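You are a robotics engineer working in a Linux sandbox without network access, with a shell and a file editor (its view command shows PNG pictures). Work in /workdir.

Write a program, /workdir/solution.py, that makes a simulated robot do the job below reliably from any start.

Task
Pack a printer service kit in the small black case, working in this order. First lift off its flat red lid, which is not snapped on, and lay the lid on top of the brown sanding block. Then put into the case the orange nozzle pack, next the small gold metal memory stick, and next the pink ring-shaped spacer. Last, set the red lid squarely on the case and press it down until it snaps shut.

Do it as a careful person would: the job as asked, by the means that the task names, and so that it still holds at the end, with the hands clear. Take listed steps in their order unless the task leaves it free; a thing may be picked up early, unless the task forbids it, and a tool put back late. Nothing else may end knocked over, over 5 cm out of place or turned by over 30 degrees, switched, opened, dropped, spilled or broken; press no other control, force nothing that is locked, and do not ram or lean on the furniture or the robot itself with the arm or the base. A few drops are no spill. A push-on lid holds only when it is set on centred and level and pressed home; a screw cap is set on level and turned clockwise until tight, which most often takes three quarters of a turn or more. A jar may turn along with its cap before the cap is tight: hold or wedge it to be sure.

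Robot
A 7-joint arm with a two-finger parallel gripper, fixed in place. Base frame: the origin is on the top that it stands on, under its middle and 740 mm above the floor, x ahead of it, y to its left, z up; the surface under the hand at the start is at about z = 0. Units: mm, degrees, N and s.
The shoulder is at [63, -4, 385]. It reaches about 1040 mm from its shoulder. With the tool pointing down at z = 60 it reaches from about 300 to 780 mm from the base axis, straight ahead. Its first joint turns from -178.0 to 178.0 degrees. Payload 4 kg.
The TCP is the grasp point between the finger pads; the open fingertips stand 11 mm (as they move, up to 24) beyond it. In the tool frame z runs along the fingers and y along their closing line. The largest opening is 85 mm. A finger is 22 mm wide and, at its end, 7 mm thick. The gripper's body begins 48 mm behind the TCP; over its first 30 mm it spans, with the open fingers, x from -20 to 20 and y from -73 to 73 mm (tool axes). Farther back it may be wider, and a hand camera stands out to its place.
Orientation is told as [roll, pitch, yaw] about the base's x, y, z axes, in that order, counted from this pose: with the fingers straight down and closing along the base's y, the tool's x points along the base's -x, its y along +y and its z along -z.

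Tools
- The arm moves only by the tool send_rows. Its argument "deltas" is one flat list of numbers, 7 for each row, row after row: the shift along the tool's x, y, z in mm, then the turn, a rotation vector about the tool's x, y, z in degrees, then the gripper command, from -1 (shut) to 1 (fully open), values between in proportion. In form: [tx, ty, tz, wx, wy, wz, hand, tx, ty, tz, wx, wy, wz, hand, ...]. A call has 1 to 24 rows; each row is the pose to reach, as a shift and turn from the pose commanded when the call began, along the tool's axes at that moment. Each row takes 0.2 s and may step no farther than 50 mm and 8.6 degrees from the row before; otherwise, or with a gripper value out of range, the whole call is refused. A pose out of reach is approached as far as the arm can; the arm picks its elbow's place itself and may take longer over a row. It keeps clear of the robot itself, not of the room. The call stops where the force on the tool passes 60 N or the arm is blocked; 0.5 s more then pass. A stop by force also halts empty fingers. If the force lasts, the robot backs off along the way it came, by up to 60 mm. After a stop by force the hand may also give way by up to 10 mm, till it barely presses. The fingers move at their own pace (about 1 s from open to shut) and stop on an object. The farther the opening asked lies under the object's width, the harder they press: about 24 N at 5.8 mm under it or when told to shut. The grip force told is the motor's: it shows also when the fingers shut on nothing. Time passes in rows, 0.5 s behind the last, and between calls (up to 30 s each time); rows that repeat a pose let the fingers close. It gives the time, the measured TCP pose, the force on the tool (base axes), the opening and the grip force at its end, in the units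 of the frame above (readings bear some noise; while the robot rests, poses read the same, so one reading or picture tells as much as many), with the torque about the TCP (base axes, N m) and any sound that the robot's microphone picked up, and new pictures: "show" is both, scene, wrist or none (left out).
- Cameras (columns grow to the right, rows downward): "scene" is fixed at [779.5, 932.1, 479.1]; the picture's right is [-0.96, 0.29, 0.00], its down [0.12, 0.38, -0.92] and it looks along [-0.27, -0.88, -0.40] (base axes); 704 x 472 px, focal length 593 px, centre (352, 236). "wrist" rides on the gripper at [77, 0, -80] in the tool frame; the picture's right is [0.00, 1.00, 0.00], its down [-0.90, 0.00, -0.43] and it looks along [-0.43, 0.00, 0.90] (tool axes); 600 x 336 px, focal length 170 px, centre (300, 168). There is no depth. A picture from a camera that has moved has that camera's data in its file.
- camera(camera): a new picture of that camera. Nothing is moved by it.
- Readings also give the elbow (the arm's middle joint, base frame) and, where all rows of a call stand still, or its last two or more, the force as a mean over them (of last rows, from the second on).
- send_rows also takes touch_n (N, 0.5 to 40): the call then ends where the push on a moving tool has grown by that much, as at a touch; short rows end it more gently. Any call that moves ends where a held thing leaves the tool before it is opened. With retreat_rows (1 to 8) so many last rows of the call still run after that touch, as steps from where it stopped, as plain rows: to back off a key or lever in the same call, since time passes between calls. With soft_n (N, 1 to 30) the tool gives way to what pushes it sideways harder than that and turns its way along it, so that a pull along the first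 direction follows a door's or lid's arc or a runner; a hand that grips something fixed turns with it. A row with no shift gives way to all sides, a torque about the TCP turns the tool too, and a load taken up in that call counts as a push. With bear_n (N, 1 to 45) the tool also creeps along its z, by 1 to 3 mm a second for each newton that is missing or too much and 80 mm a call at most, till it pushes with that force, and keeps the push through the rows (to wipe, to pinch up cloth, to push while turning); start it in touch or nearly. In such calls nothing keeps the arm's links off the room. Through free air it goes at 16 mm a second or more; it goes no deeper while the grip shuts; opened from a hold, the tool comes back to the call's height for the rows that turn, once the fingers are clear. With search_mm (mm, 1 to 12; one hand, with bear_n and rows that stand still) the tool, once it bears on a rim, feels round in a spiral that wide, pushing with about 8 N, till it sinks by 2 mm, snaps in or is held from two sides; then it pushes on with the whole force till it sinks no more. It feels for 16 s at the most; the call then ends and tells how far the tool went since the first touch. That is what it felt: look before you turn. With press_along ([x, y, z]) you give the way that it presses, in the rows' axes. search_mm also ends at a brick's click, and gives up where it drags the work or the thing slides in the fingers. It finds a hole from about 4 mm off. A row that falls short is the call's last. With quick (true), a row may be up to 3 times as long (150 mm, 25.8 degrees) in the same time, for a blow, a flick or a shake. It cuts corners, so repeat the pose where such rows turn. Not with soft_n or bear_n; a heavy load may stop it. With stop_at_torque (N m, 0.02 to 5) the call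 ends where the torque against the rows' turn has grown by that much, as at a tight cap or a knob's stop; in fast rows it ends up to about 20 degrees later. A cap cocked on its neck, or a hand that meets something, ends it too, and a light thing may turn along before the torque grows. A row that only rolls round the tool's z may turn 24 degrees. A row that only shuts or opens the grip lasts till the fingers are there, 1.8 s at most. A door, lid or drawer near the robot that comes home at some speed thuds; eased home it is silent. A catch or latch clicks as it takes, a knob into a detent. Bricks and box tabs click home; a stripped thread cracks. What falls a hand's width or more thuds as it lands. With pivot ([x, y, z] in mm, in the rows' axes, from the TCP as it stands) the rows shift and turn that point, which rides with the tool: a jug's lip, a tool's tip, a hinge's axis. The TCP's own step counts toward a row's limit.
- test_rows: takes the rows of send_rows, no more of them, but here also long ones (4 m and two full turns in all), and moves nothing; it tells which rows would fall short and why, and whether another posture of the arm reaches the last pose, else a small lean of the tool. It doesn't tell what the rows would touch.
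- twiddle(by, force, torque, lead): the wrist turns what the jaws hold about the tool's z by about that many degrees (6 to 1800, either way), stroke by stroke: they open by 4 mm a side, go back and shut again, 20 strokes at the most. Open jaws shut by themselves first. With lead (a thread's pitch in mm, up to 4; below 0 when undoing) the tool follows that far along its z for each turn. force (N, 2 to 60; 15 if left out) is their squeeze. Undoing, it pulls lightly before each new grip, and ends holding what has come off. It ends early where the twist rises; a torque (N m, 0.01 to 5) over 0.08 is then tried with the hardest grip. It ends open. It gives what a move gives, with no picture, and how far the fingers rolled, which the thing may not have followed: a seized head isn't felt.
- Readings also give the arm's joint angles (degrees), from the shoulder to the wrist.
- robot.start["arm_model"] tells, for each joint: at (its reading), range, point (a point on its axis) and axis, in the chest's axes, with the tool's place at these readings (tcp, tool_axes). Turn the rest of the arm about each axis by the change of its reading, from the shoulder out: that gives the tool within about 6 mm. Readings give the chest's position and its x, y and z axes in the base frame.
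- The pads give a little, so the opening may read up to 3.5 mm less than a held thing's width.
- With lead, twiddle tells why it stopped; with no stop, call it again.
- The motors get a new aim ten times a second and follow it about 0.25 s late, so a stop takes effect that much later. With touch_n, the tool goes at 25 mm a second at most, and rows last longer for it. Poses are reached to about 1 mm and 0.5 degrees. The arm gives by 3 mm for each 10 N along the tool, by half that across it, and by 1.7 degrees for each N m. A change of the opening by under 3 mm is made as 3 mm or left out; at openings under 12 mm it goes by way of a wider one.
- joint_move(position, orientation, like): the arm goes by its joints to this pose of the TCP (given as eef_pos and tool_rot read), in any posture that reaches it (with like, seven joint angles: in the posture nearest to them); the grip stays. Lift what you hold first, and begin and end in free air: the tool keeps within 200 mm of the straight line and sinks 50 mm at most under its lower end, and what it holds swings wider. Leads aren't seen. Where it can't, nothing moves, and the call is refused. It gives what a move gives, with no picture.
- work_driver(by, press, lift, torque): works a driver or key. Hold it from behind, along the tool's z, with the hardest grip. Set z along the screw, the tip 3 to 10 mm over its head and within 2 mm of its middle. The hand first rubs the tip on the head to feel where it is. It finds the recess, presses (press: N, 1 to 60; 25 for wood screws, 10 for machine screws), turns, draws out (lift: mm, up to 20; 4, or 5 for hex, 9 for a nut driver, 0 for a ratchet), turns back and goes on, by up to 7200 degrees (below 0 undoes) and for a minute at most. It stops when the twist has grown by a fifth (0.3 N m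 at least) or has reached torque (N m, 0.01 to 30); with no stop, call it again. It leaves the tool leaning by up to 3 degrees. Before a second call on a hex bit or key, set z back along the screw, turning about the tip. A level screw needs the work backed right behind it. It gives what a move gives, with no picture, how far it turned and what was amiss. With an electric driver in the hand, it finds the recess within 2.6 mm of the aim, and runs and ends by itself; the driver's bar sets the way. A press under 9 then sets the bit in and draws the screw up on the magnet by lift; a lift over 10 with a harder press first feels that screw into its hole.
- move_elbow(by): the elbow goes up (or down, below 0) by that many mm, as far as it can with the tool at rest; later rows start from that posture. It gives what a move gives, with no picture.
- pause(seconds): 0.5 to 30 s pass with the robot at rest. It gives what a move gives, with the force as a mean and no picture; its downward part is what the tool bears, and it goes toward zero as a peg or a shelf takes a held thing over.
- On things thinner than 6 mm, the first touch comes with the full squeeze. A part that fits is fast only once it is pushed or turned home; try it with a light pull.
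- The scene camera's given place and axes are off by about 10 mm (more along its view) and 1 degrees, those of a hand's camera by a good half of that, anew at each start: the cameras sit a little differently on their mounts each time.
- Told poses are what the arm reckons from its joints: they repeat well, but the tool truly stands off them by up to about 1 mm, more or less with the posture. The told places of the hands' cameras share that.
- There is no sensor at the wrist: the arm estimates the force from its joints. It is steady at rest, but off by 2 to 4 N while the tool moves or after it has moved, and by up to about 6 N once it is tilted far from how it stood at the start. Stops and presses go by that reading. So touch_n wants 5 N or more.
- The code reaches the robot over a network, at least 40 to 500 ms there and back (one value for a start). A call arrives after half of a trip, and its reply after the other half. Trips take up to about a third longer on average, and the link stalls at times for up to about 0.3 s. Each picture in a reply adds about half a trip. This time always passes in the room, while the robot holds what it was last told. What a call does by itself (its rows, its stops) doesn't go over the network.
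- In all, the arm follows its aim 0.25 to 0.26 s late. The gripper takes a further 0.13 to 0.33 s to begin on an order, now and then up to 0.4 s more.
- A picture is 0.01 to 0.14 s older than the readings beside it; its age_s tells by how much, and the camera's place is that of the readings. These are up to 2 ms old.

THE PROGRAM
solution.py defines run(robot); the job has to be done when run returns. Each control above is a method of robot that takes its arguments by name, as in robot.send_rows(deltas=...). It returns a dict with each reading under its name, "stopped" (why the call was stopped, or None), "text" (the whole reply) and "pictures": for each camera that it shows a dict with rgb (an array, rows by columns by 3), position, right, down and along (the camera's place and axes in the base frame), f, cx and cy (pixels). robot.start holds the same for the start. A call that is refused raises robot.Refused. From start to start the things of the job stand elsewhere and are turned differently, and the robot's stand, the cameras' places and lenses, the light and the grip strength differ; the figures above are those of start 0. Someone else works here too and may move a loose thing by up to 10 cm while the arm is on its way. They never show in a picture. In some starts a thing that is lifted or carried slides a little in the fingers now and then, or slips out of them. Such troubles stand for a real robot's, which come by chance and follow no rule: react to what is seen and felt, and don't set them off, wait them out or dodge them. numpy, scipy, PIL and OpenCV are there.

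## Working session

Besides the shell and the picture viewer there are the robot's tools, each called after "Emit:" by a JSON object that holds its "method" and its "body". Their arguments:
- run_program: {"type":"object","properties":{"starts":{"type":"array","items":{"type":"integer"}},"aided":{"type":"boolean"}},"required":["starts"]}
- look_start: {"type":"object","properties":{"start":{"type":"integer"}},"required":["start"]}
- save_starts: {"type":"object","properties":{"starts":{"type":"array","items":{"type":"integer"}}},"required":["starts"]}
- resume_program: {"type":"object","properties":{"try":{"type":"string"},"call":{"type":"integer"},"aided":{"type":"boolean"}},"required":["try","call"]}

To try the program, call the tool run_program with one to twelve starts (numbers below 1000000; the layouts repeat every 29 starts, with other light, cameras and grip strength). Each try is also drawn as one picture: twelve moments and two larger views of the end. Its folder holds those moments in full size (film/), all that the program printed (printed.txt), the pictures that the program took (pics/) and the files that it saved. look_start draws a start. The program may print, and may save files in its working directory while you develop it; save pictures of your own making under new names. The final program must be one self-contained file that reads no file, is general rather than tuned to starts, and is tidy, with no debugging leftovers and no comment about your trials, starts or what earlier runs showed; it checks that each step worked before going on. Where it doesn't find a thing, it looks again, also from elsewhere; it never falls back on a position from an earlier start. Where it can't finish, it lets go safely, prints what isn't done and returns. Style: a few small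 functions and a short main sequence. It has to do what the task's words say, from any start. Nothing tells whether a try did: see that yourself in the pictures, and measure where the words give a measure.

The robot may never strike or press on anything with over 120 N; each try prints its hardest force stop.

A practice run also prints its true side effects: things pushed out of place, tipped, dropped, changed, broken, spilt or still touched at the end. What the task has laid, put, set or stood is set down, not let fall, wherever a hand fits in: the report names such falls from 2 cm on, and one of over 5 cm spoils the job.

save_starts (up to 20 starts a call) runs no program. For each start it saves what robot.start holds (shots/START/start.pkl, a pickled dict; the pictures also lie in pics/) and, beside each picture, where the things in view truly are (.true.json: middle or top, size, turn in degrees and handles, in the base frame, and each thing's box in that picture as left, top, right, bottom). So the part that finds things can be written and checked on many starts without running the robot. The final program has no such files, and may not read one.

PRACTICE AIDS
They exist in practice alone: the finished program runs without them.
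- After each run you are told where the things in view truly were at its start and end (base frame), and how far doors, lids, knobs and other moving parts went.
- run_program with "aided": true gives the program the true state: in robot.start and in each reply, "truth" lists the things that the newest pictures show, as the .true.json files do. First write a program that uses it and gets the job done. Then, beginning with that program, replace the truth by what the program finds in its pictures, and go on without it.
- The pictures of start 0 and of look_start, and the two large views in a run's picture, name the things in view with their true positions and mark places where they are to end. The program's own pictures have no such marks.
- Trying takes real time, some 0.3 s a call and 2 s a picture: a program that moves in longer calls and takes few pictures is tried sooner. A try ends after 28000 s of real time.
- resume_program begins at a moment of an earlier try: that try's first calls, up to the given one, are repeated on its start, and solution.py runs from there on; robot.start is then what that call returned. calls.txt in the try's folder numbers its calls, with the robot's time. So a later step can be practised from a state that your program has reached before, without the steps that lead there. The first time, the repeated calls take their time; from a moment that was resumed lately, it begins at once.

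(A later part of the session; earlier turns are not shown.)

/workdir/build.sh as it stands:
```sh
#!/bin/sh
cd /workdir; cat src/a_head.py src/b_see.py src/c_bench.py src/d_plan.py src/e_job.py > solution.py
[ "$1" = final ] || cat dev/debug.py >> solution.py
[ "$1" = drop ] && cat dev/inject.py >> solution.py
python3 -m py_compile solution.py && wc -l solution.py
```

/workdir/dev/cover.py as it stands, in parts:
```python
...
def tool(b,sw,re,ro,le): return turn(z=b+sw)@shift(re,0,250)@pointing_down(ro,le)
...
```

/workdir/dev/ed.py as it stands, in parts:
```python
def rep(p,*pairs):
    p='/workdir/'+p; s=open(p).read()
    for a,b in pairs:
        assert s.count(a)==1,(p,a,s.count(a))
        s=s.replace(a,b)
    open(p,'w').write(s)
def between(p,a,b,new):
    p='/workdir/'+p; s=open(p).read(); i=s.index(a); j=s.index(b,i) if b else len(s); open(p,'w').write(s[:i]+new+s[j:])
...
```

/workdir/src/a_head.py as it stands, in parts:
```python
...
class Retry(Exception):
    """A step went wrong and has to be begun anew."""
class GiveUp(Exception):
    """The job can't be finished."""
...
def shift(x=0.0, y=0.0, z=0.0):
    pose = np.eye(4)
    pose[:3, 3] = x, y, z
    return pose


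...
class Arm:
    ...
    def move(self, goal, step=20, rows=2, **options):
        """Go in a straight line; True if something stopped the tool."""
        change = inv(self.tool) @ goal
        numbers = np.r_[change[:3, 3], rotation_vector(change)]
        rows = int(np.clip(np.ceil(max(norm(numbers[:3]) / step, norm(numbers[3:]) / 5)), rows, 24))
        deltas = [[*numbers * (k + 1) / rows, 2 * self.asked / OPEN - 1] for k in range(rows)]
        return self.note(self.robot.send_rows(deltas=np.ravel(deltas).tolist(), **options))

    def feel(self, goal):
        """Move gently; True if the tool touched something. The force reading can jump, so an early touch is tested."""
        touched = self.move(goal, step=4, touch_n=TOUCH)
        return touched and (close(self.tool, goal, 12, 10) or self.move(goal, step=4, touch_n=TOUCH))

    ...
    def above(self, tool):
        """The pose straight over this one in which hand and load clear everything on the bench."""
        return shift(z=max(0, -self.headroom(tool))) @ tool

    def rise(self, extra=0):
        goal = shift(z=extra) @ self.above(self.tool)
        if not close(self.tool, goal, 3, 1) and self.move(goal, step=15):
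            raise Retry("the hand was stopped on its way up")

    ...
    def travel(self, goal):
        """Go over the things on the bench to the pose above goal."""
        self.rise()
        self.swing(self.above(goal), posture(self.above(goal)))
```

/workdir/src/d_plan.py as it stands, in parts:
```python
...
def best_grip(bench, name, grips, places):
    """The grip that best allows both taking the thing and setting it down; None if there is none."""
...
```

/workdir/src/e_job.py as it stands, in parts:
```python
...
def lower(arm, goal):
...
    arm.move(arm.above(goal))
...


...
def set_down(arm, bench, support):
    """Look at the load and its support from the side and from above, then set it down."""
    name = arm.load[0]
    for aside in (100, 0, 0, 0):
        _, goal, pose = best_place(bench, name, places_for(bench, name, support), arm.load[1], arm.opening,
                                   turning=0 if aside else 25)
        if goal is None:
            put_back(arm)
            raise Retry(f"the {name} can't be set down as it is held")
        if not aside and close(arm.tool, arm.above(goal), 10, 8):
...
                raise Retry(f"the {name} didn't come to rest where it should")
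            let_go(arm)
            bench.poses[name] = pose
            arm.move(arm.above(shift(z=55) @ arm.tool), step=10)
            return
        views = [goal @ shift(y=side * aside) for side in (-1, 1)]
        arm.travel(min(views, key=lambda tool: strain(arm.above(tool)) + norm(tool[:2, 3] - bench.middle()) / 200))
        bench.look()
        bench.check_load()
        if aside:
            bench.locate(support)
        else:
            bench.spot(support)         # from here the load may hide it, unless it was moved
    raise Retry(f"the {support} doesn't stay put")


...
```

```bash
cd /workdir; cat src/e_job.py; cat dev/debug.py dev/try_flip.py dev/inject.py dev/ed.py
```

```text
# ---------------------------------------------------------------- taking and setting down

def take(arm, bench, name, grips, places):
    """Take the thing with a grip that lets it be set down on one of the places; False if there is no such grip."""
    for attempt in range(5):
        grip = best_grip(bench, name, grips(name, bench.poses[name]), places)
        if grip is None:
            return False
        arm.grip(grip.opening)
        hover = arm.above(shift(z=50) @ grip.tool)
        if attempt and close(arm.tool, hover, 15, 12):
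            break
        arm.travel(hover)
        bench.look()
        bench.locate(name)
    else:
        raise Retry(f"the {name} doesn't stay put")
    bench.tried.append(grip)
    bench.taken.add(name)
    arm.move(hover)
    if arm.feel(grip.tool) and arm.tool[2, 3] > grip.tool[2, 3] + 7:
        raise Retry(f"the fingers met something beside the {name}")
    held = inv(arm.tool) @ grip.thing
    arm.grip(0)
    if abs(arm.opening - grip.width + 1) > 4:
        raise Retry(f"the fingers missed the {name}")
    arm.load, arm.taken_at = (name, shift(y=-held[1, 3]) @ held), arm.tool
    del bench.poses[name]
    arm.rise(10)
    return True


def lower(arm, goal):
    """Bring the load straight down, and let go only once it is felt to rest there."""
    arm.move(arm.above(goal))
    if not arm.feel(shift(z=-7) @ goal) or arm.tool[2, 3] > goal[2, 3] + 8:
        raise Retry(f"the {arm.load[0]} didn't come to rest where it should")
    arm.load = None
    arm.grip(arm.opening + 6)


def put_back(arm):
    arm.travel(arm.taken_at)
    arm.feel(shift(z=-7) @ arm.taken_at)
    arm.load = None
    arm.grip(arm.opening + 8)
    arm.rise(30)


def set_down(arm, bench, support):
    """Look at the load and its support from the side and from above, then set it down."""
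    name = arm.load[0]
    for aside in (100, 0, 0, 0):
        _, goal, pose = best_place(bench, name, places_for(bench, name, support), arm.load[1], arm.opening,
                                   turning=0 if aside else 25)
        if goal is None:
            put_back(arm)
            raise Retry(f"the {name} can't be set down as it is held")
        if not aside and close(arm.tool, arm.above(goal), 10, 8):
            lower(arm, goal)
            bench.poses[name] = pose
            arm.move(arm.above(shift(z=55) @ arm.tool), step=10)
            return
        views = [goal @ shift(y=side * aside) for side in (-1, 1)]
        arm.travel(min(views, key=lambda tool: strain(arm.above(tool)) + norm(tool[:2, 3] - bench.middle()) / 200))
        bench.look()
        bench.check_load()
        if aside:
            bench.locate(support)
        else:
            bench.spot(support)         # from here the load may hide it, unless it was moved
    raise Retry(f"the {support} doesn't stay put")


def lay_out(arm, bench, name, flip=0):
    """Move a thing that can't be used as it lies to a free spot, to settle flat there; False if no grip allows it."""
    places = [(resting(name, spot @ turn(z=yaw) @ turn(*tilt) @ turn(x=flip), 0), cost + norm(tilt) / 10)
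              for (spot, cost), yaw, tilt in product(bench.free_spots(), range(0, 360, 30), SETTLING)]
    if not take(arm, bench, name, any_grips, places):
        return False
    _, goal, _ = best_place(bench, name, places, arm.load[1], arm.opening)
    if goal is None:
        put_back(arm)
        raise Retry(f"the {name} can't be laid out as it is held")
    arm.travel(goal)
    lower(arm, goal)
    arm.move(arm.tool @ shift(z=-20), step=5)
    arm.rise()
    return True


def touch_top(arm, bench, name):
    """Bring the shut fingertips down on the thing."""
    tool = best_press(bench, name)
    if strain(tool) == np.inf:
        raise GiveUp(f"the {name} is out of reach")
    arm.grip(0)
    arm.travel(shift(z=20) @ tool)
    if not arm.feel(shift(z=-5) @ tool):
        del bench.poses[name]
        raise Retry(f"the {name} wasn't felt")


def drag(arm, bench, name):
    """Draw a thing that no grip fits on away from what hems it in."""
    touch_top(arm, bench, name)
    others, pose = bench.beside(name), bench.poses.pop(name)
    steps = [shift(*45 * turn(z=heading)[:2, 0]) for heading in range(0, 360, 20)]
    step = max(steps, key=lambda step: min(gap(solid(name, step @ pose), others), 25) - strain(step @ arm.tool)
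               - norm((step @ pose)[:2, 3] - bench.middle()) / 20)
    bench.taken.add(name)
    arm.move(step @ arm.tool, step=4, bear_n=TOUCH)
    arm.rise(60)


# ---------------------------------------------------------------- the steps of the job

def survey(arm, bench):
    arm.travel(shift(*bench.middle(), 260) @ pointing_down(bearing(bench.middle()), 10))
    bench.look()
    if "case" not in bench.poses:
        bench.calibrate()
    for name in SIZE:
        if name not in bench.poses:
            bench.locate(name)


def in_place(bench, name, support):
    pose = bench.poses[name]
    if name != "lid":
        return support in bench.under(name) and highest(pose, SIZE[name]) < RIM
    leeway = (3, 3) if support == "case" else (10, 15)
    return any(close(pose, place, *leeway) for place, _ in places_for(bench, name, support))


def carry(arm, bench, name, support):
    if not arm.load:
        if name not in bench.poses:
            bench.locate(name)
        if name != "lid" and in_place(bench, name, support):
            return
        if not take(arm, bench, name, packing_grips, places_for(bench, name, support)):
            if not lay_out(arm, bench, name):
                drag(arm, bench, name)
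            raise Retry(f"the {name} had to be moved first")
    set_down(arm, bench, support)
    bench.look()
    if name != "lid":
        bench.spot(support)
    bench.locate(name)
    if not (in_place(bench, name, support) or arm.snapped):
        raise Retry(f"the {name} isn't in its place")


def close_case(arm, bench):
    """Set the lid on and press its middle with the shut fingers, harder and harder until it is heard to snap."""
    if arm.snapped:
        bench.locate("lid")
    else:
        carry(arm, bench, "lid", "case")
    touch_top(arm, bench, "lid")
    for force in (20, 30, 40):
        arm.move(arm.tool, rows=6, bear_n=force)
        if arm.snapped:
            break
    arm.rise(80)
    arm.grip(OPEN)
    bench.look()
    bench.locate("lid")
    if not arm.snapped:
        if "lid" in arm.dropped:        # it may have landed upside down, and its two faces look alike
            lay_out(arm, bench, "lid", flip=180)
        raise Retry("the lid didn't snap shut")


def persist(arm, bench, step, *arguments):
    """Do a step, beginning it anew when it goes wrong."""
    for _ in range(9):
        try:
            arm.rise()
            return step(arm, bench, *arguments)
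        except (Retry, arm.robot.Refused) as trouble:
            reason = trouble
            if not arm.load:
                arm.grip(arm.opening + 8)
    raise GiveUp(reason)


def stand_clear(arm):
    """Put back what is held and lift the hand away, as far as that can be done."""
    try:
        if arm.load:
            put_back(arm)
        arm.rise(80)
    except (Retry, arm.robot.Refused) as trouble:
        print(f"The hand couldn't be cleared: {trouble}.")


STEPS = [("find the things", survey),
         ("lay the lid on the sanding block", carry, "lid", "block"),
         ("put the nozzle pack into the case", carry, "pack", "case"),
         ("put the memory stick into the case", carry, "stick", "case"),
         ("put the spacer into the case", carry, "spacer", "case"),
         ("snap the lid shut on the case", close_case)]


def run(robot):
    arm = Arm(robot)
    bench = Bench(arm)
    for number, (_, *step) in enumerate(STEPS):
        try:
            persist(arm, bench, *step)
        except GiveUp as reason:
            stand_clear(arm)
            print(f"Stopped: {reason}. Not done: {'; '.join(later[0] for later in STEPS[number:])}.")
            return


import pickle, traceback, time as _time
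NAMES={'fuse case lid':'lid','fuse case':'case','sanding block':'block','nozzle pack':'pack','metal memory stick':'stick','pink printed spacer':'spacer'}
LOG=[]; EV=[]; ST={'t':0,'truth':{}}
def say(*a, show=True):
    s=f"{ST['t']:.0f} "+' '.join(str(x) for x in a); EV.append(s)
    if show: print(s)
class Guard:
    def __init__(s, robot, budget):
        s.robot, s.budget, s.start, s.Refused = robot, budget, robot.start, robot.Refused
    def __getattr__(s, name):
        def call(**kw):
            s.budget -= 1
            if s.budget < 0: raise SystemError('call budget')
            try: r = getattr(s.robot, name)(**kw)
            except s.Refused as e: say('REFUSED', name, str(e)[:150], np.round(ST['arm'].joints), np.round(kw.get('like', 0))); raise
            ST['t'] = r.get('time', ST['t'])
            if name != 'camera': EV.append(f"{ST['t']:.0f} #{900-s.budget} {name} {r['eef_pos']} {np.round(r['joint angles']).astype(int).tolist()} w{r['grip_width']}/{r['grasp_force']} F{r['ft_force']} {r['stopped']} {r.get('heard')}")
            if r.get('heard') and 'snap' not in str(r['heard']): say('heard', r['heard'])
            if 'out of reach' in r['text']: say('reach', r['text'].split('out of reach')[1][:80], r['joint angles'])
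            if name == 'camera':
                seen = {NAMES[t['name']]: t for t in r.get('truth', []) if t['name'] in NAMES}; ST['truth'].update(seen); arm = ST['arm']; b = ST['bench']
                LOG.append(dict(tag=kw['camera'], t=ST['t'], pic=r['pictures'][kw['camera']], tool=arm.tool.copy(), opening=arm.opening, load=arm.load, seen=seen, truth=dict(ST['truth']), poses=dict(b.poses), mount=b.mount))
                EV.append(f"pic {len(LOG)-1} {kw['camera']}")
            return r
        return call
def wrapfn(owner, name, after):
    f = getattr(owner, name) if not isinstance(owner, dict) else owner[name]
    def g(*a, **k):
        r = f(*a, **k); after(r, *a, **k); return r
    if isinstance(owner, dict): owner[name] = g
    else: setattr(owner, name, g)
def err(name, pose):
    t = LOG[-1]['seen'].get(name)
    return (pose[:3, 3] - t['centre']).round(1).tolist() if t else pose[:3, 3].round().tolist()
wrapfn(Bench, '__init__', lambda r, b, arm: ST.update(bench=b, arm=arm))
wrapfn(Bench, 'best_fit', lambda f, b, n, near: say('fit', n, round(f.score, 2), err(n, f.pose), 'moved', round(norm((f.pose - near)[:3, 3])), show=False))
wrapfn(Bench, 'confirm', lambda ok, b, n, p, roll: say('confirm', n, p[:3, 3].round(), ok, 'pic', len(LOG) - 1, show=not ok))
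wrapfn(Bench, 'spot', lambda ok, b, n: ok or say('not spotted', n, 'pic', len(LOG) - 1, show=False))
wrapfn(Bench, 'calibrate', lambda r, b: say('mount', b.mount[:3, 3].round(1), show=False))
wrapfn(Bench, 'check_load', lambda r, b: say('load', b.arm.load[0], b.arm.load[1][:3, 3].round(1), err(b.arm.load[0], b.arm.tool @ b.arm.load[1]), show=False))
wrapfn(globals(), 'best_grip', lambda g, b, n, *a: say('grip', n, g and (g.width, g.opening, round(g.cost, 1), g.tool[:3, 3].round(), round(norm(tilt_to(g.tool[:3, 2])))), show=False))
_ri = Retry.__init__
def _init(s, *a): say('RETRY', *a); _ri(s, *a)
Retry.__init__ = _init
_run = run
def run(robot):
    t = _time.process_time()
    try: _run(Guard(robot, 900)); print('end', round(ST['t']), 'snapped', ST['arm'].snapped, 'cpu', round(_time.process_time() - t))
    except Exception: print(traceback.format_exc()[-700:])
    finally: pickle.dump(LOG, open('log.pkl', 'wb')); open('events.txt', 'w').write('\n'.join(EV))
wrapfn(globals(), 'lay_out', lambda ok, a, b, n, **k: say('LAID', n, ok, a.tool[:3, 3].round(), a.joints.round()))
wrapfn(globals(), 'drag', lambda p, a, b, n: say('DRAGGED', n))

def _flip(arm, bench):
    if arm.load: put_back(arm)
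    bench.locate("lid")
    if ST['truth']['lid']['tilt'] < 90: lay_out(arm, bench, "lid", flip=180)
    arm.dropped.add("lid"); bench.locate("lid"); t = ST['truth']['lid']; say('flipped', t['centre'], t['tilt'])
def _drag(arm, bench, name):
    bench.confirm(name, bench.poses[name], 0); a = ST['truth'][name]['centre']; drag(arm, bench, name); bench.locate(name); t = ST['truth'][name]; say('drag', name, np.subtract(t['centre'], a), t['tilt'])
STEPS[1:-1] = [('', _flip)] + [('', _drag, n) for n in ('lid', 'stick', 'spacer')]

import random
_rng = random.Random(); _plan = {'load': None, 'left': {}}
_swing = Arm.swing
def _drop_swing(arm, tool, joints, halvings=4):
    if arm.load and arm.taken_at is not _plan['load']:
        _plan['load'] = arm.taken_at; n = arm.load[0]; _plan['left'].setdefault(n, DROPS.get(n, 0))
        _plan['at'] = _rng.choice((0, 0, 1)) if _plan['left'][n] else -1
    if arm.load and halvings == 4:
        _plan['at'] -= 1
        if _plan['at'] == -1:
            n = arm.load[0]; _plan['left'][n] -= 1
            j = arm.joints + _rng.random() * (joints - arm.joints); t = arm.above(tool_at(j)); _swing(arm, t, posture(t, j))
            say('DROP', n, (arm.tool @ arm.load[1])[:3, 3].round())
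            arm.robot.send_rows(deltas=[0] * 6 + [min(1, 2 * (arm.opening + 8) / OPEN - 1)])
            arm.note(arm.robot.send_rows(deltas=[0] * 6 + [-1]))
    return _swing(arm, tool, joints, halvings)
Arm.swing = _drop_swing
DROPS = dict(lid=1, pack=2, stick=1, spacer=1)
def rep(p,*pairs):
    p='/workdir/'+p; s=open(p).read()
    for a,b in pairs:
        assert s.count(a)==1,(p,a,s.count(a))
        s=s.replace(a,b)
    open(p,'w').write(s)
def between(p,a,b,new):
    p='/workdir/'+p; s=open(p).read(); i=s.index(a); j=s.index(b,i) if b else len(s); open(p,'w').write(s[:i]+new+s[j:])
A,B,C,D,J,DBG='src/a_head.py','src/b_see.py','src/c_bench.py','src/d_plan.py','src/e_job.py','dev/debug.py'
```

```bash
cd /workdir; cp -r src old/src_022; cd dev; python3 - <<'E'
from ed import *
between(J,'def lower(arm, goal):','def set_down(', '''def lower(arm, goal):
    """Bring the load straight down; True if it is felt to rest there."""
    arm.move(arm.above(goal))
    return arm.feel(shift(z=-7) @ goal) and arm.tool[2, 3] < goal[2, 3] + 8


def let_go(arm):
    arm.load = None
    arm.grip(arm.opening + 6)


def put_back(arm):
    arm.travel(arm.taken_at)
    lower(arm, arm.taken_at)
    let_go(arm)
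    arm.rise(30)


''')
rep(J,('''            lower(arm, goal)
            bench.poses[name] = pose
''','''            if not lower(arm, goal):
                raise Retry(f"the {name} didn't come to rest where it should")
            let_go(arm)
            bench.poses[name] = pose
'''),
('''    arm.travel(goal)
    lower(arm, goal)
    arm.move(arm.tool @ shift(z=-20), step=5)
''','''    arm.travel(goal)
    if not lower(arm, goal) and arm.tool[2, 3] > goal[2, 3]:
        raise Retry(f"something is in the way of the {name}")
    let_go(arm)
    arm.move(arm.tool @ shift(z=-20), step=5)
'''),
('''    for attempt in range(5):
        grip = best_grip(''','''    if arm.snapped:
        raise GiveUp("the lid has snapped shut too early")
    for attempt in range(5):
        grip = best_grip('''))
E
cd ..; ./build.sh
```

```text
1132 solution.py
```

Emit:
{"method": "run_program", "body": {"starts": [63,65,51,44,47,55,69,72,41,60]}}

```text
start 63: the program ran to its end; ended at 280 s after 150 calls; force stops 0; side effects: usb stick on the floor; picture: runs/023_start63/film.png
truly, at the start (base frame, mm): fuse case lid middle [381.0, 246.0, 67.0], turned 0.0 degrees; sanding block middle [458.0, 137.0, 15.0], turned 79.0 degrees; nozzle pack middle [810.0, 345.0, 9.0], turned 21.0 degrees; fuse case middle [381.0, 246.0, 30.0], turned 0.0 degrees; metal memory stick middle [420.0, 306.0, 3.0], turned -21.0 degrees; pink printed spacer middle [480.0, 518.0, 10.0], turned -161.0 degrees; sponge middle [250.0, 200.0, 16.0]
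truly, at the end (base frame, mm): fuse case lid middle [381.0, 246.0, 67.0], turned 0.0 degrees; sanding block middle [459.0, 137.0, 15.0], turned 79.0 degrees; fuse case middle [381.0, 247.0, 30.0], turned 0.0 degrees; metal memory stick middle [163.0, 463.0, -737.0], turned -72.0 degrees; sponge middle [250.0, 200.0, 16.0]; tweezer leaf middle [437.0, 14.0, 4.0], turned to -0.0 degrees (shut 0.0, open 4.0); steel tweezers middle [434.0, 20.0, 4.0], turned 166.0 degrees; pink printed cube middle [588.0, 12.0, 13.0], turned 116.0 degrees; grey printed bracket middle [490.0, -52.0, 18.0], turned -32.0 degrees; wire brush middle [300.0, -68.0, 20.0], turned -179.0 degrees; blue printed gear middle [585.0, -50.0, 10.0], turned 79.0 degrees; stuck first layer middle [750.0, 190.0, 9.0], turned 180.0 degrees; spare build plate middle [750.0, 190.0, 3.0], turned 180.0 degrees; cross screwdriver middle [480.0, -120.0, 15.0], turned -178.0 degrees; blue printed hook middle [651.0, -23.0, 8.0], turned -106.0 degrees; microfibre cloth middle [23.0, 105.0, 3.0], its own corners [[174.0, 272.0, 3.0], [-142.0, 255.0, 4.0], [-128.0, -61.0, 3.0], [190.0, -46.0, 5.0]], 100% lying open
truly, parts that move: tweezer leaf turns from 0 (shut) to 4 (open) degrees: -0 at the start, -0 to -0 on the way, -0 at the end
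190 heard thud, thud, thud
193 LAID stick True [268. 647. 105.] [72. 68.  0. 45. -0. 66. -4.]
193 RETRY the stick had to be moved first
end 280 snapped True cpu 18

start 65: the program ran to its end; ended at 362 s after 179 calls; force stops 0; side effects: none; picture: runs/023_start65/film.png
truly, at the start (base frame, mm): fuse case lid middle [533.0, 204.0, 67.0], turned 149.0 degrees; sanding block middle [363.0, 115.0, 15.0], turned -50.0 degrees; nozzle pack middle [848.0, 286.0, 9.0], turned 102.0 degrees; fuse case middle [534.0, 204.0, 30.0], turned 149.0 degrees; metal memory stick middle [204.0, 392.0, 3.0], turned -143.0 degrees; pink printed spacer middle [603.0, 428.0, 10.0], turned -37.0 degrees; pink printed cube middle [588.0, -38.0, 13.0], turned 116.0 degrees; blue printed gear middle [585.0, -100.0, 10.0], turned 79.0 degrees; grey printed bracket middle [490.0, -102.0, 18.0], turned -32.0 degrees; steel tweezers middle [434.0, -30.0, 4.0], turned 166.0 degrees; tweezer leaf middle [437.0, -36.0, 4.0], turned to -0.0 degrees (shut 0.0, open 4.0); blue printed hook middle [651.0, -73.0, 8.0], turned -106.0 degrees; cross screwdriver middle [480.0, -170.0, 15.0], turned -178.0 degrees; green printed cube middle [710.0, -15.0, 13.0], turned -143.0 degrees; white printed spacer middle [698.0, -116.0, 10.0], turned 42.0 degrees; hex key middle [670.0, -165.0, 3.0], turned -175.0 degrees
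truly, at the end (base frame, mm): fuse case lid middle [535.0, 204.0, 66.0], turned 150.0 degrees; sanding block middle [363.0, 115.0, 15.0], turned -50.0 degrees; fuse case middle [535.0, 204.0, 30.0], turned 150.0 degrees; stuck first layer middle [750.0, 140.0, 9.0], turned 180.0 degrees; spare build plate middle [750.0, 140.0, 3.0], turned 180.0 degrees; pink printed cube middle [588.0, -38.0, 13.0], turned 116.0 degrees; steel tweezers middle [434.0, -30.0, 4.0], turned 166.0 degrees; tweezer leaf middle [437.0, -36.0, 4.0], turned to -0.0 degrees (shut 0.0, open 4.0); ruler middle [750.0, 35.0, 2.0], turned 180.0 degrees; green printed cube middle [710.0, -15.0, 13.0], turned -143.0 degrees; sponge middle [250.0, 150.0, 16.0]; blue printed hook middle [651.0, -73.0, 8.0], turned -106.0 degrees; grey printed bracket middle [490.0, -102.0, 18.0], turned -32.0 degrees; blue printed gear middle [585.0, -100.0, 10.0], turned 79.0 degrees; orange printed gear middle [765.0, -50.0, 10.0], turned 180.0 degrees; white printed spacer middle [698.0, -116.0, 10.0], turned 42.0 degrees
truly, parts that move: tweezer leaf turns from 0 (shut) to 4 (open) degrees: -0 at the start, -0 to -0 on the way, -0 at the end
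193 LAID pack True [430. 360. 100.] [ 46.  46.  -1. 123. -11. -19.   5.]
193 RETRY the pack had to be moved first
end 362 snapped True cpu 20

start 51: the program ran to its end; ended at 304 s after 150 calls; force stops 0; side effects: none; picture: runs/023_start51/film.png
truly, at the start (base frame, mm): fuse case lid middle [430.0, -313.0, 67.0], turned 155.0 degrees; sanding block middle [166.0, -221.0, 15.0], turned 116.0 degrees; nozzle pack middle [654.0, -118.0, 9.0], turned 50.0 degrees; fuse case middle [430.0, -313.0, 30.0], turned 155.0 degrees; metal memory stick middle [226.0, 208.0, 3.0], turned -7.0 degrees; pink printed spacer middle [514.0, -265.0, 10.0], turned -5.0 degrees; sponge middle [247.0, -106.0, 16.0]; tweezer leaf middle [249.0, -370.0, 4.0], turned to -0.0 degrees (shut 0.0, open 4.0); steel tweezers middle [250.0, -363.0, 4.0], turned 121.0 degrees; grey printed bracket middle [239.0, -454.0, 18.0], turned -77.0 degrees; pink printed cube middle [354.0, -478.0, 13.0], turned 71.0 degrees; wire brush middle [93.0, -331.0, 20.0], turned 136.0 degrees; blue printed gear middle [308.0, -520.0, 10.0], turned 34.0 degrees; cross screwdriver middle [184.0, -495.0, 15.0], turned 137.0 degrees; blue printed hook middle [373.0, -547.0, 8.0], turned -151.0 degrees; green printed cube middle [456.0, -548.0, 13.0], turned 172.0 degrees
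truly, at the end (base frame, mm): fuse case lid middle [430.0, -314.0, 67.0], turned 155.0 degrees; sanding block middle [166.0, -221.0, 15.0], turned 116.0 degrees; fuse case middle [430.0, -313.0, 30.0], turned 156.0 degrees; pink printed cube middle [354.0, -478.0, 13.0], turned 71.0 degrees; steel tweezers middle [250.0, -363.0, 4.0], turned 121.0 degrees; tweezer leaf middle [249.0, -370.0, 4.0], turned to -0.0 degrees (shut 0.0, open 4.0); stuck first layer middle [594.0, -467.0, 9.0], turned 135.0 degrees; spare build plate middle [594.0, -467.0, 3.0], turned 135.0 degrees; grey printed bracket middle [239.0, -454.0, 18.0], turned -77.0 degrees; green printed cube middle [456.0, -548.0, 13.0], turned 172.0 degrees; blue printed gear middle [308.0, -520.0, 10.0], turned 34.0 degrees; blue printed hook middle [373.0, -547.0, 8.0], turned -151.0 degrees; ruler middle [520.0, -541.0, 2.0], turned 135.0 degrees; sponge middle [247.0, -106.0, 16.0]; cross screwdriver middle [184.0, -495.0, 15.0], turned 137.0 degrees; white printed spacer middle [376.0, -611.0, 10.0], turned -3.0 degrees
truly, parts that move: tweezer leaf turns from 0 (shut) to 4 (open) degrees: -0 at the start, -0 to -0 on the way, -0 at the end; sliding caliper jaw slides from 0 (shut) to 150 (open) mm: 21 at the start, 21 to 21 on the way, 21 at the end
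end 304 snapped True cpu 17

start 44: the program ran to its end; ended at 317 s after 154 calls; force stops 0; side effects: none; picture: runs/023_start44/film.png
truly, at the start (base frame, mm): fuse case lid middle [449.0, 281.0, 67.0], turned 180.0 degrees; sanding block middle [528.0, 112.0, 15.0], turned -10.0 degrees; nozzle pack middle [447.0, 370.0, 9.0], turned -131.0 degrees; fuse case middle [450.0, 281.0, 30.0], turned 180.0 degrees; metal memory stick middle [345.0, 182.0, 3.0], turned -56.0 degrees; pink printed spacer middle [237.0, 388.0, 10.0], turned -34.0 degrees; sponge middle [250.0, 150.0, 16.0]
truly, at the end (base frame, mm): fuse case lid middle [450.0, 284.0, 66.0], turned 180.0 degrees; sanding block middle [528.0, 112.0, 15.0], turned -10.0 degrees; fuse case middle [450.0, 284.0, 30.0], turned -180.0 degrees; sponge middle [250.0, 150.0, 16.0]; steel tweezers middle [434.0, -30.0, 4.0], turned 166.0 degrees; tweezer leaf middle [437.0, -36.0, 4.0], turned to -0.0 degrees (shut 0.0, open 4.0); stuck first layer middle [750.0, 140.0, 9.0], turned 180.0 degrees; spare build plate middle [750.0, 140.0, 3.0], turned 180.0 degrees; pink printed cube middle [588.0, -38.0, 13.0], turned 116.0 degrees; grey printed bracket middle [490.0, -102.0, 18.0], turned -32.0 degrees; ruler middle [750.0, 35.0, 2.0], turned 180.0 degrees; green printed cube middle [710.0, -15.0, 13.0], turned -143.0 degrees; blue printed gear middle [585.0, -100.0, 10.0], turned 79.0 degrees; blue printed hook middle [651.0, -73.0, 8.0], turned -106.0 degrees
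truly, parts that move: tweezer leaf turns from 0 (shut) to 4 (open) degrees: -0 at the start, -0 to -0 on the way, -0 at the end
136 RETRY the fingers missed the pack
end 316 snapped True cpu 16

start 47: the program ran to its end; ended at 271 s after 142 calls; force stops 0; side effects: none; picture: runs/023_start47/film.png
truly, at the start (base frame, mm): fuse case lid middle [500.0, 236.0, 67.0], turned 65.0 degrees; sanding block middle [381.0, 142.0, 15.0], turned 100.0 degrees; nozzle pack middle [645.0, 449.0, 9.0], turned -170.0 degrees; fuse case middle [500.0, 235.0, 30.0], turned 65.0 degrees; metal memory stick middle [482.0, 363.0, 3.0], turned 58.0 degrees; pink printed spacer middle [236.0, 243.0, 10.0], turned 23.0 degrees; sponge middle [250.0, 150.0, 16.0]
truly, at the end (base frame, mm): fuse case lid middle [502.0, 236.0, 67.0], turned 65.0 degrees; sanding block middle [381.0, 142.0, 15.0], turned 100.0 degrees; fuse case middle [501.0, 236.0, 30.0], turned 65.0 degrees; sponge middle [250.0, 150.0, 16.0]; stuck first layer middle [750.0, 140.0, 9.0], turned 180.0 degrees; spare build plate middle [750.0, 140.0, 3.0], turned 180.0 degrees; steel tweezers middle [434.0, -30.0, 4.0], turned 166.0 degrees; tweezer leaf middle [437.0, -36.0, 4.0], turned to -0.0 degrees (shut 0.0, open 4.0); ruler middle [750.0, 35.0, 2.0], turned 180.0 degrees; green printed cube middle [710.0, -15.0, 13.0], turned -143.0 degrees; grey printed bracket middle [490.0, -102.0, 18.0], turned -32.0 degrees; blue printed hook middle [651.0, -73.0, 8.0], turned -106.0 degrees; orange printed gear middle [765.0, -50.0, 10.0], turned 180.0 degrees; white printed spacer middle [698.0, -116.0, 10.0], turned 42.0 degrees; cross screwdriver middle [480.0, -170.0, 15.0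], turned -178.0 degrees; orange printed star middle [818.0, -19.0, 6.0], turned 153.0 degrees
truly, parts that move: tweezer leaf turns from 0 (shut) to 4 (open) degrees: -0 at the start, -0 to -0 on the way, -0 at the end
end 271 snapped True cpu 14

start 55: the program ran to its end; ended at 388 s after 184 calls; force stops 0; side effects: none; picture: runs/023_start55/film.png
truly, at the start (base frame, mm): fuse case lid middle [552.0, 217.0, 67.0], turned -88.0 degrees; sanding block middle [437.0, 77.0, 15.0], turned -127.0 degrees; nozzle pack middle [722.0, 429.0, 9.0], turned 46.0 degrees; fuse case middle [552.0, 217.0, 30.0], turned -88.0 degrees; metal memory stick middle [194.0, 469.0, 3.0], turned 119.0 degrees; pink printed spacer middle [364.0, 220.0, 10.0], turned -166.0 degrees
truly, at the end (base frame, mm): fuse case lid middle [554.0, 214.0, 66.0], turned -90.0 degrees; sanding block middle [437.0, 77.0, 15.0], turned -127.0 degrees; fuse case middle [554.0, 214.0, 30.0], turned -89.0 degrees; stuck first layer middle [750.0, 140.0, 9.0], turned 180.0 degrees; spare build plate middle [750.0, 140.0, 3.0], turned 180.0 degrees; pink printed cube middle [588.0, -38.0, 13.0], turned 116.0 degrees; ruler middle [750.0, 35.0, 2.0], turned 180.0 degrees; steel tweezers middle [434.0, -30.0, 4.0], turned 166.0 degrees; green printed cube middle [710.0, -15.0, 13.0], turned -143.0 degrees; tweezer leaf middle [437.0, -36.0, 4.0], turned to -0.0 degrees (shut 0.0, open 4.0); sponge middle [250.0, 150.0, 16.0]; blue printed hook middle [651.0, -73.0, 8.0], turned -106.0 degrees; blue printed gear middle [585.0, -100.0, 10.0], turned 79.0 degrees; grey printed bracket middle [490.0, -102.0, 18.0], turned -32.0 degrees; orange printed gear middle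 [765.0, -50.0, 10.0], turned 180.0 degrees; orange printed star middle [818.0, -19.0, 6.0], turned 153.0 degrees
truly, parts that move: tweezer leaf turns from 0 (shut) to 4 (open) degrees: -0 at the start, -0 to -0 on the way, -0 at the end
191 RETRY the pack isn't in its place
230 RETRY the fingers missed the pack
253 RETRY the fingers missed the stick
end 387 snapped True cpu 26

start 69: the program ran to its end; ended at 253 s after 139 calls; force stops 0; side effects: none; picture: runs/023_start69/film.png
truly, at the start (base frame, mm): fuse case lid middle [407.0, 157.0, 67.0], turned -122.0 degrees; sanding block middle [533.0, 16.0, 15.0], turned -175.0 degrees; nozzle pack middle [650.0, 354.0, 9.0], turned -92.0 degrees; fuse case middle [407.0, 157.0, 30.0], turned -122.0 degrees; metal memory stick middle [342.0, 295.0, 3.0], turned 138.0 degrees; pink printed spacer middle [567.0, 298.0, 10.0], turned 72.0 degrees; sponge middle [250.0, 100.0, 16.0]
truly, at the end (base frame, mm): fuse case lid middle [406.0, 157.0, 66.0], turned -122.0 degrees; sanding block middle [534.0, 16.0, 15.0], turned -175.0 degrees; fuse case middle [406.0, 157.0, 30.0], turned -122.0 degrees; sponge middle [250.0, 100.0, 16.0]; tweezer leaf middle [437.0, -86.0, 4.0], turned to -0.0 degrees (shut 0.0, open 4.0); steel tweezers middle [434.0, -80.0, 4.0], turned 166.0 degrees; pink printed cube middle [588.0, -88.0, 13.0], turned 116.0 degrees; grey printed bracket middle [490.0, -152.0, 18.0], turned -32.0 degrees; wire brush middle [300.0, -168.0, 20.0], turned -179.0 degrees; stuck first layer middle [750.0, 90.0, 9.0], turned 180.0 degrees; spare build plate middle [750.0, 90.0, 3.0], turned 180.0 degrees; blue printed gear middle [585.0, -150.0, 10.0], turned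 79.0 degrees; green printed cube middle [710.0, -65.0, 13.0], turned -143.0 degrees; blue printed hook middle [651.0, -123.0, 8.0], turned -106.0 degrees; cross screwdriver middle [480.0, -220.0, 15.0], turned -178.0 degrees; ruler middle [750.0, -15.0, 2.0], turned 180.0 degrees
truly, parts that move: tweezer leaf turns from 0 (shut) to 4 (open) degrees: -0 at the start, -0 to -0 on the way, -0 at the end
end 253 snapped True cpu 18

start 72: the program ran to its end; ended at 426 s after 198 calls; force stops 0; side effects: none; picture: runs/023_start72/film.png
truly, at the start (base frame, mm): fuse case lid middle [378.0, 184.0, 67.0], turned 159.0 degrees; sanding block middle [547.0, 140.0, 15.0], turned -89.0 degrees; nozzle pack middle [566.0, 395.0, 9.0], turned 103.0 degrees; fuse case middle [379.0, 184.0, 30.0], turned 159.0 degrees; metal memory stick middle [132.0, 309.0, 3.0], turned 81.0 degrees; pink printed spacer middle [424.0, 399.0, 10.0], turned -171.0 degrees; steel tweezers middle [434.0, 20.0, 4.0], turned 166.0 degrees; tweezer leaf middle [437.0, 14.0, 4.0], turned to -0.0 degrees (shut 0.0, open 4.0); pink printed cube middle [588.0, 12.0, 13.0], turned 116.0 degrees; grey printed bracket middle [490.0, -52.0, 18.0], turned -32.0 degrees; blue printed gear middle [585.0, -50.0, 10.0], turned 79.0 degrees; blue printed hook middle [651.0, -23.0, 8.0], turned -106.0 degrees; green printed cube middle [710.0, 35.0, 13.0], turned -143.0 degrees; sponge middle [250.0, 200.0, 16.0]; cross screwdriver middle [480.0, -120.0, 15.0], turned -178.0 degrees; stuck first layer middle [750.0, 190.0, 9.0], turned 180.0 degrees
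truly, at the end (base frame, mm): fuse case lid middle [378.0, 182.0, 67.0], turned 159.0 degrees; sanding block middle [548.0, 140.0, 15.0], turned -89.0 degrees; fuse case middle [377.0, 182.0, 30.0], turned 159.0 degrees; sponge middle [250.0, 200.0, 16.0]; tweezer leaf middle [437.0, 14.0, 4.0], turned to -0.0 degrees (shut 0.0, open 4.0); steel tweezers middle [434.0, 20.0, 4.0], turned 166.0 degrees; grey printed bracket middle [490.0, -52.0, 18.0], turned -32.0 degrees; wire brush middle [300.0, -68.0, 20.0], turned -179.0 degrees; pink printed cube middle [588.0, 12.0, 13.0], turned 116.0 degrees; blue printed gear middle [585.0, -50.0, 10.0], turned 79.0 degrees; cross screwdriver middle [480.0, -120.0, 15.0], turned -178.0 degrees; blue printed hook middle [651.0, -23.0, 8.0], turned -106.0 degrees; pliers middle [259.0, -162.0, 8.0], turned 180.0 degrees; green printed cube middle [710.0, 35.0, 13.0], turned -143.0 degrees; microfibre cloth middle [23.0, 105.0, 3.0], its own corners [[174.0, 272.0, 3.0], [-142.0, 255.0, 4.0], [-128.0, -61.0, 3.0], [190.0, -46.0, 5.0]], 100% lying open; stuck first layer middle [750.0, 190.0, 9.0], turned 180.0 degrees
truly, parts that move: tweezer leaf turns from 0 (shut) to 4 (open) degrees: -0 at the start, -0 to -0 on the way, -0 at the end
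139 RETRY the fingers missed the pack
209 heard thud
209 RETRY the stick slipped out
302 LAID stick True [528. 361. 109.] [36. 56. -2. 74.  2. 50. -4.]
302 RETRY the stick had to be moved first
end 426 snapped True cpu 53

start 41: the program ran to its end; ended at 303 s after 160 calls; force stops 0; side effects: none; picture: runs/023_start41/film.png
truly, at the start (base frame, mm): fuse case lid middle [449.0, 253.0, 67.0], turned 180.0 degrees; sanding block middle [295.0, -31.0, 15.0], turned -91.0 degrees; nozzle pack middle [749.0, 399.0, 9.0], turned -2.0 degrees; fuse case middle [450.0, 253.0, 30.0], turned 180.0 degrees; metal memory stick middle [145.0, 336.0, 3.0], turned -83.0 degrees; pink printed spacer middle [347.0, 300.0, 10.0], turned 32.0 degrees; sponge middle [250.0, 100.0, 16.0]
truly, at the end (base frame, mm): fuse case lid middle [451.0, 250.0, 66.0], turned 179.0 degrees; sanding block middle [295.0, -31.0, 15.0], turned -91.0 degrees; fuse case middle [451.0, 250.0, 30.0], turned 179.0 degrees; sponge middle [250.0, 100.0, 16.0]; steel tweezers middle [434.0, -80.0, 4.0], turned 166.0 degrees; tweezer leaf middle [437.0, -86.0, 4.0], turned to -0.0 degrees (shut 0.0, open 4.0); stuck first layer middle [750.0, 90.0, 9.0], turned 180.0 degrees; spare build plate middle [750.0, 90.0, 3.0], turned 180.0 degrees; pink printed cube middle [588.0, -88.0, 13.0], turned 116.0 degrees; grey printed bracket middle [490.0, -152.0, 18.0], turned -32.0 degrees; ruler middle [750.0, -15.0, 2.0], turned 180.0 degrees; green printed cube middle [710.0, -65.0, 13.0], turned -143.0 degrees
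truly, parts that move: tweezer leaf turns from 0 (shut) to 4 (open) degrees: -0 at the start, -0 to -0 on the way, -0 at the end
183 RETRY the fingers missed the stick
end 303 snapped True cpu 18

start 60: the program ran to its end; ended at 227 s after 137 calls; force stops 0; side effects: none; picture: runs/023_start60/film.png
truly, at the start (base frame, mm): fuse case lid middle [388.0, 207.0, 67.0], turned 180.0 degrees; sanding block middle [526.0, 74.0, 15.0], turned 29.0 degrees; nozzle pack middle [394.0, 310.0, 9.0], turned 177.0 degrees; fuse case middle [388.0, 207.0, 30.0], turned 180.0 degrees; metal memory stick middle [240.0, 448.0, 3.0], turned -161.0 degrees; pink printed spacer middle [561.0, 393.0, 10.0], turned 130.0 degrees; steel tweezers middle [434.0, -30.0, 4.0], turned 166.0 degrees; tweezer leaf middle [437.0, -36.0, 4.0], turned to -0.0 degrees (shut 0.0, open 4.0); pink printed cube middle [588.0, -38.0, 13.0], turned 116.0 degrees; grey printed bracket middle [490.0, -102.0, 18.0], turned -32.0 degrees; sponge middle [250.0, 150.0, 16.0]; blue printed gear middle [585.0, -100.0, 10.0], turned 79.0 degrees; insulating tape middle [280.0, -320.0, 430.0], turned 180.0 degrees
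truly, at the end (base frame, mm): fuse case lid middle [389.0, 206.0, 66.0], turned 179.0 degrees; sanding block middle [526.0, 74.0, 15.0], turned 30.0 degrees; fuse case middle [389.0, 206.0, 30.0], turned 180.0 degrees; sponge middle [250.0, 150.0, 16.0]; tweezer leaf middle [437.0, -36.0, 4.0], turned to -0.0 degrees (shut 0.0, open 4.0); steel tweezers middle [434.0, -30.0, 4.0], turned 166.0 degrees; pink printed cube middle [588.0, -38.0, 13.0], turned 116.0 degrees; grey printed bracket middle [490.0, -102.0, 18.0], turned -32.0 degrees; wire brush middle [300.0, -118.0, 20.0], turned -179.0 degrees; blue printed gear middle [585.0, -100.0, 10.0], turned 79.0 degrees; stuck first layer middle [750.0, 140.0, 9.0], turned 180.0 degrees; spare build plate middle [750.0, 140.0, 3.0], turned 180.0 degrees; cross screwdriver middle [480.0, -170.0, 15.0], turned -178.0 degrees; blue printed hook middle [651.0, -73.0, 8.0], turned -106.0 degrees; green printed cube middle [710.0, -15.0, 13.0], turned -143.0 degrees; microfibre cloth middle [23.0, 55.0, 3.0], its own corners [[174.0, 222.0, 3.0], [-142.0, 205.0, 4.0], [-128.0, -111.0, 3.0], [190.0, -96.0, 5.0]], 100% lying open
truly, parts that move: tweezer leaf turns from 0 (shut) to 4 (open) degrees: -0 at the start, -0 to -0 on the way, -0 at the end
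end 226 snapped True cpu 12
```

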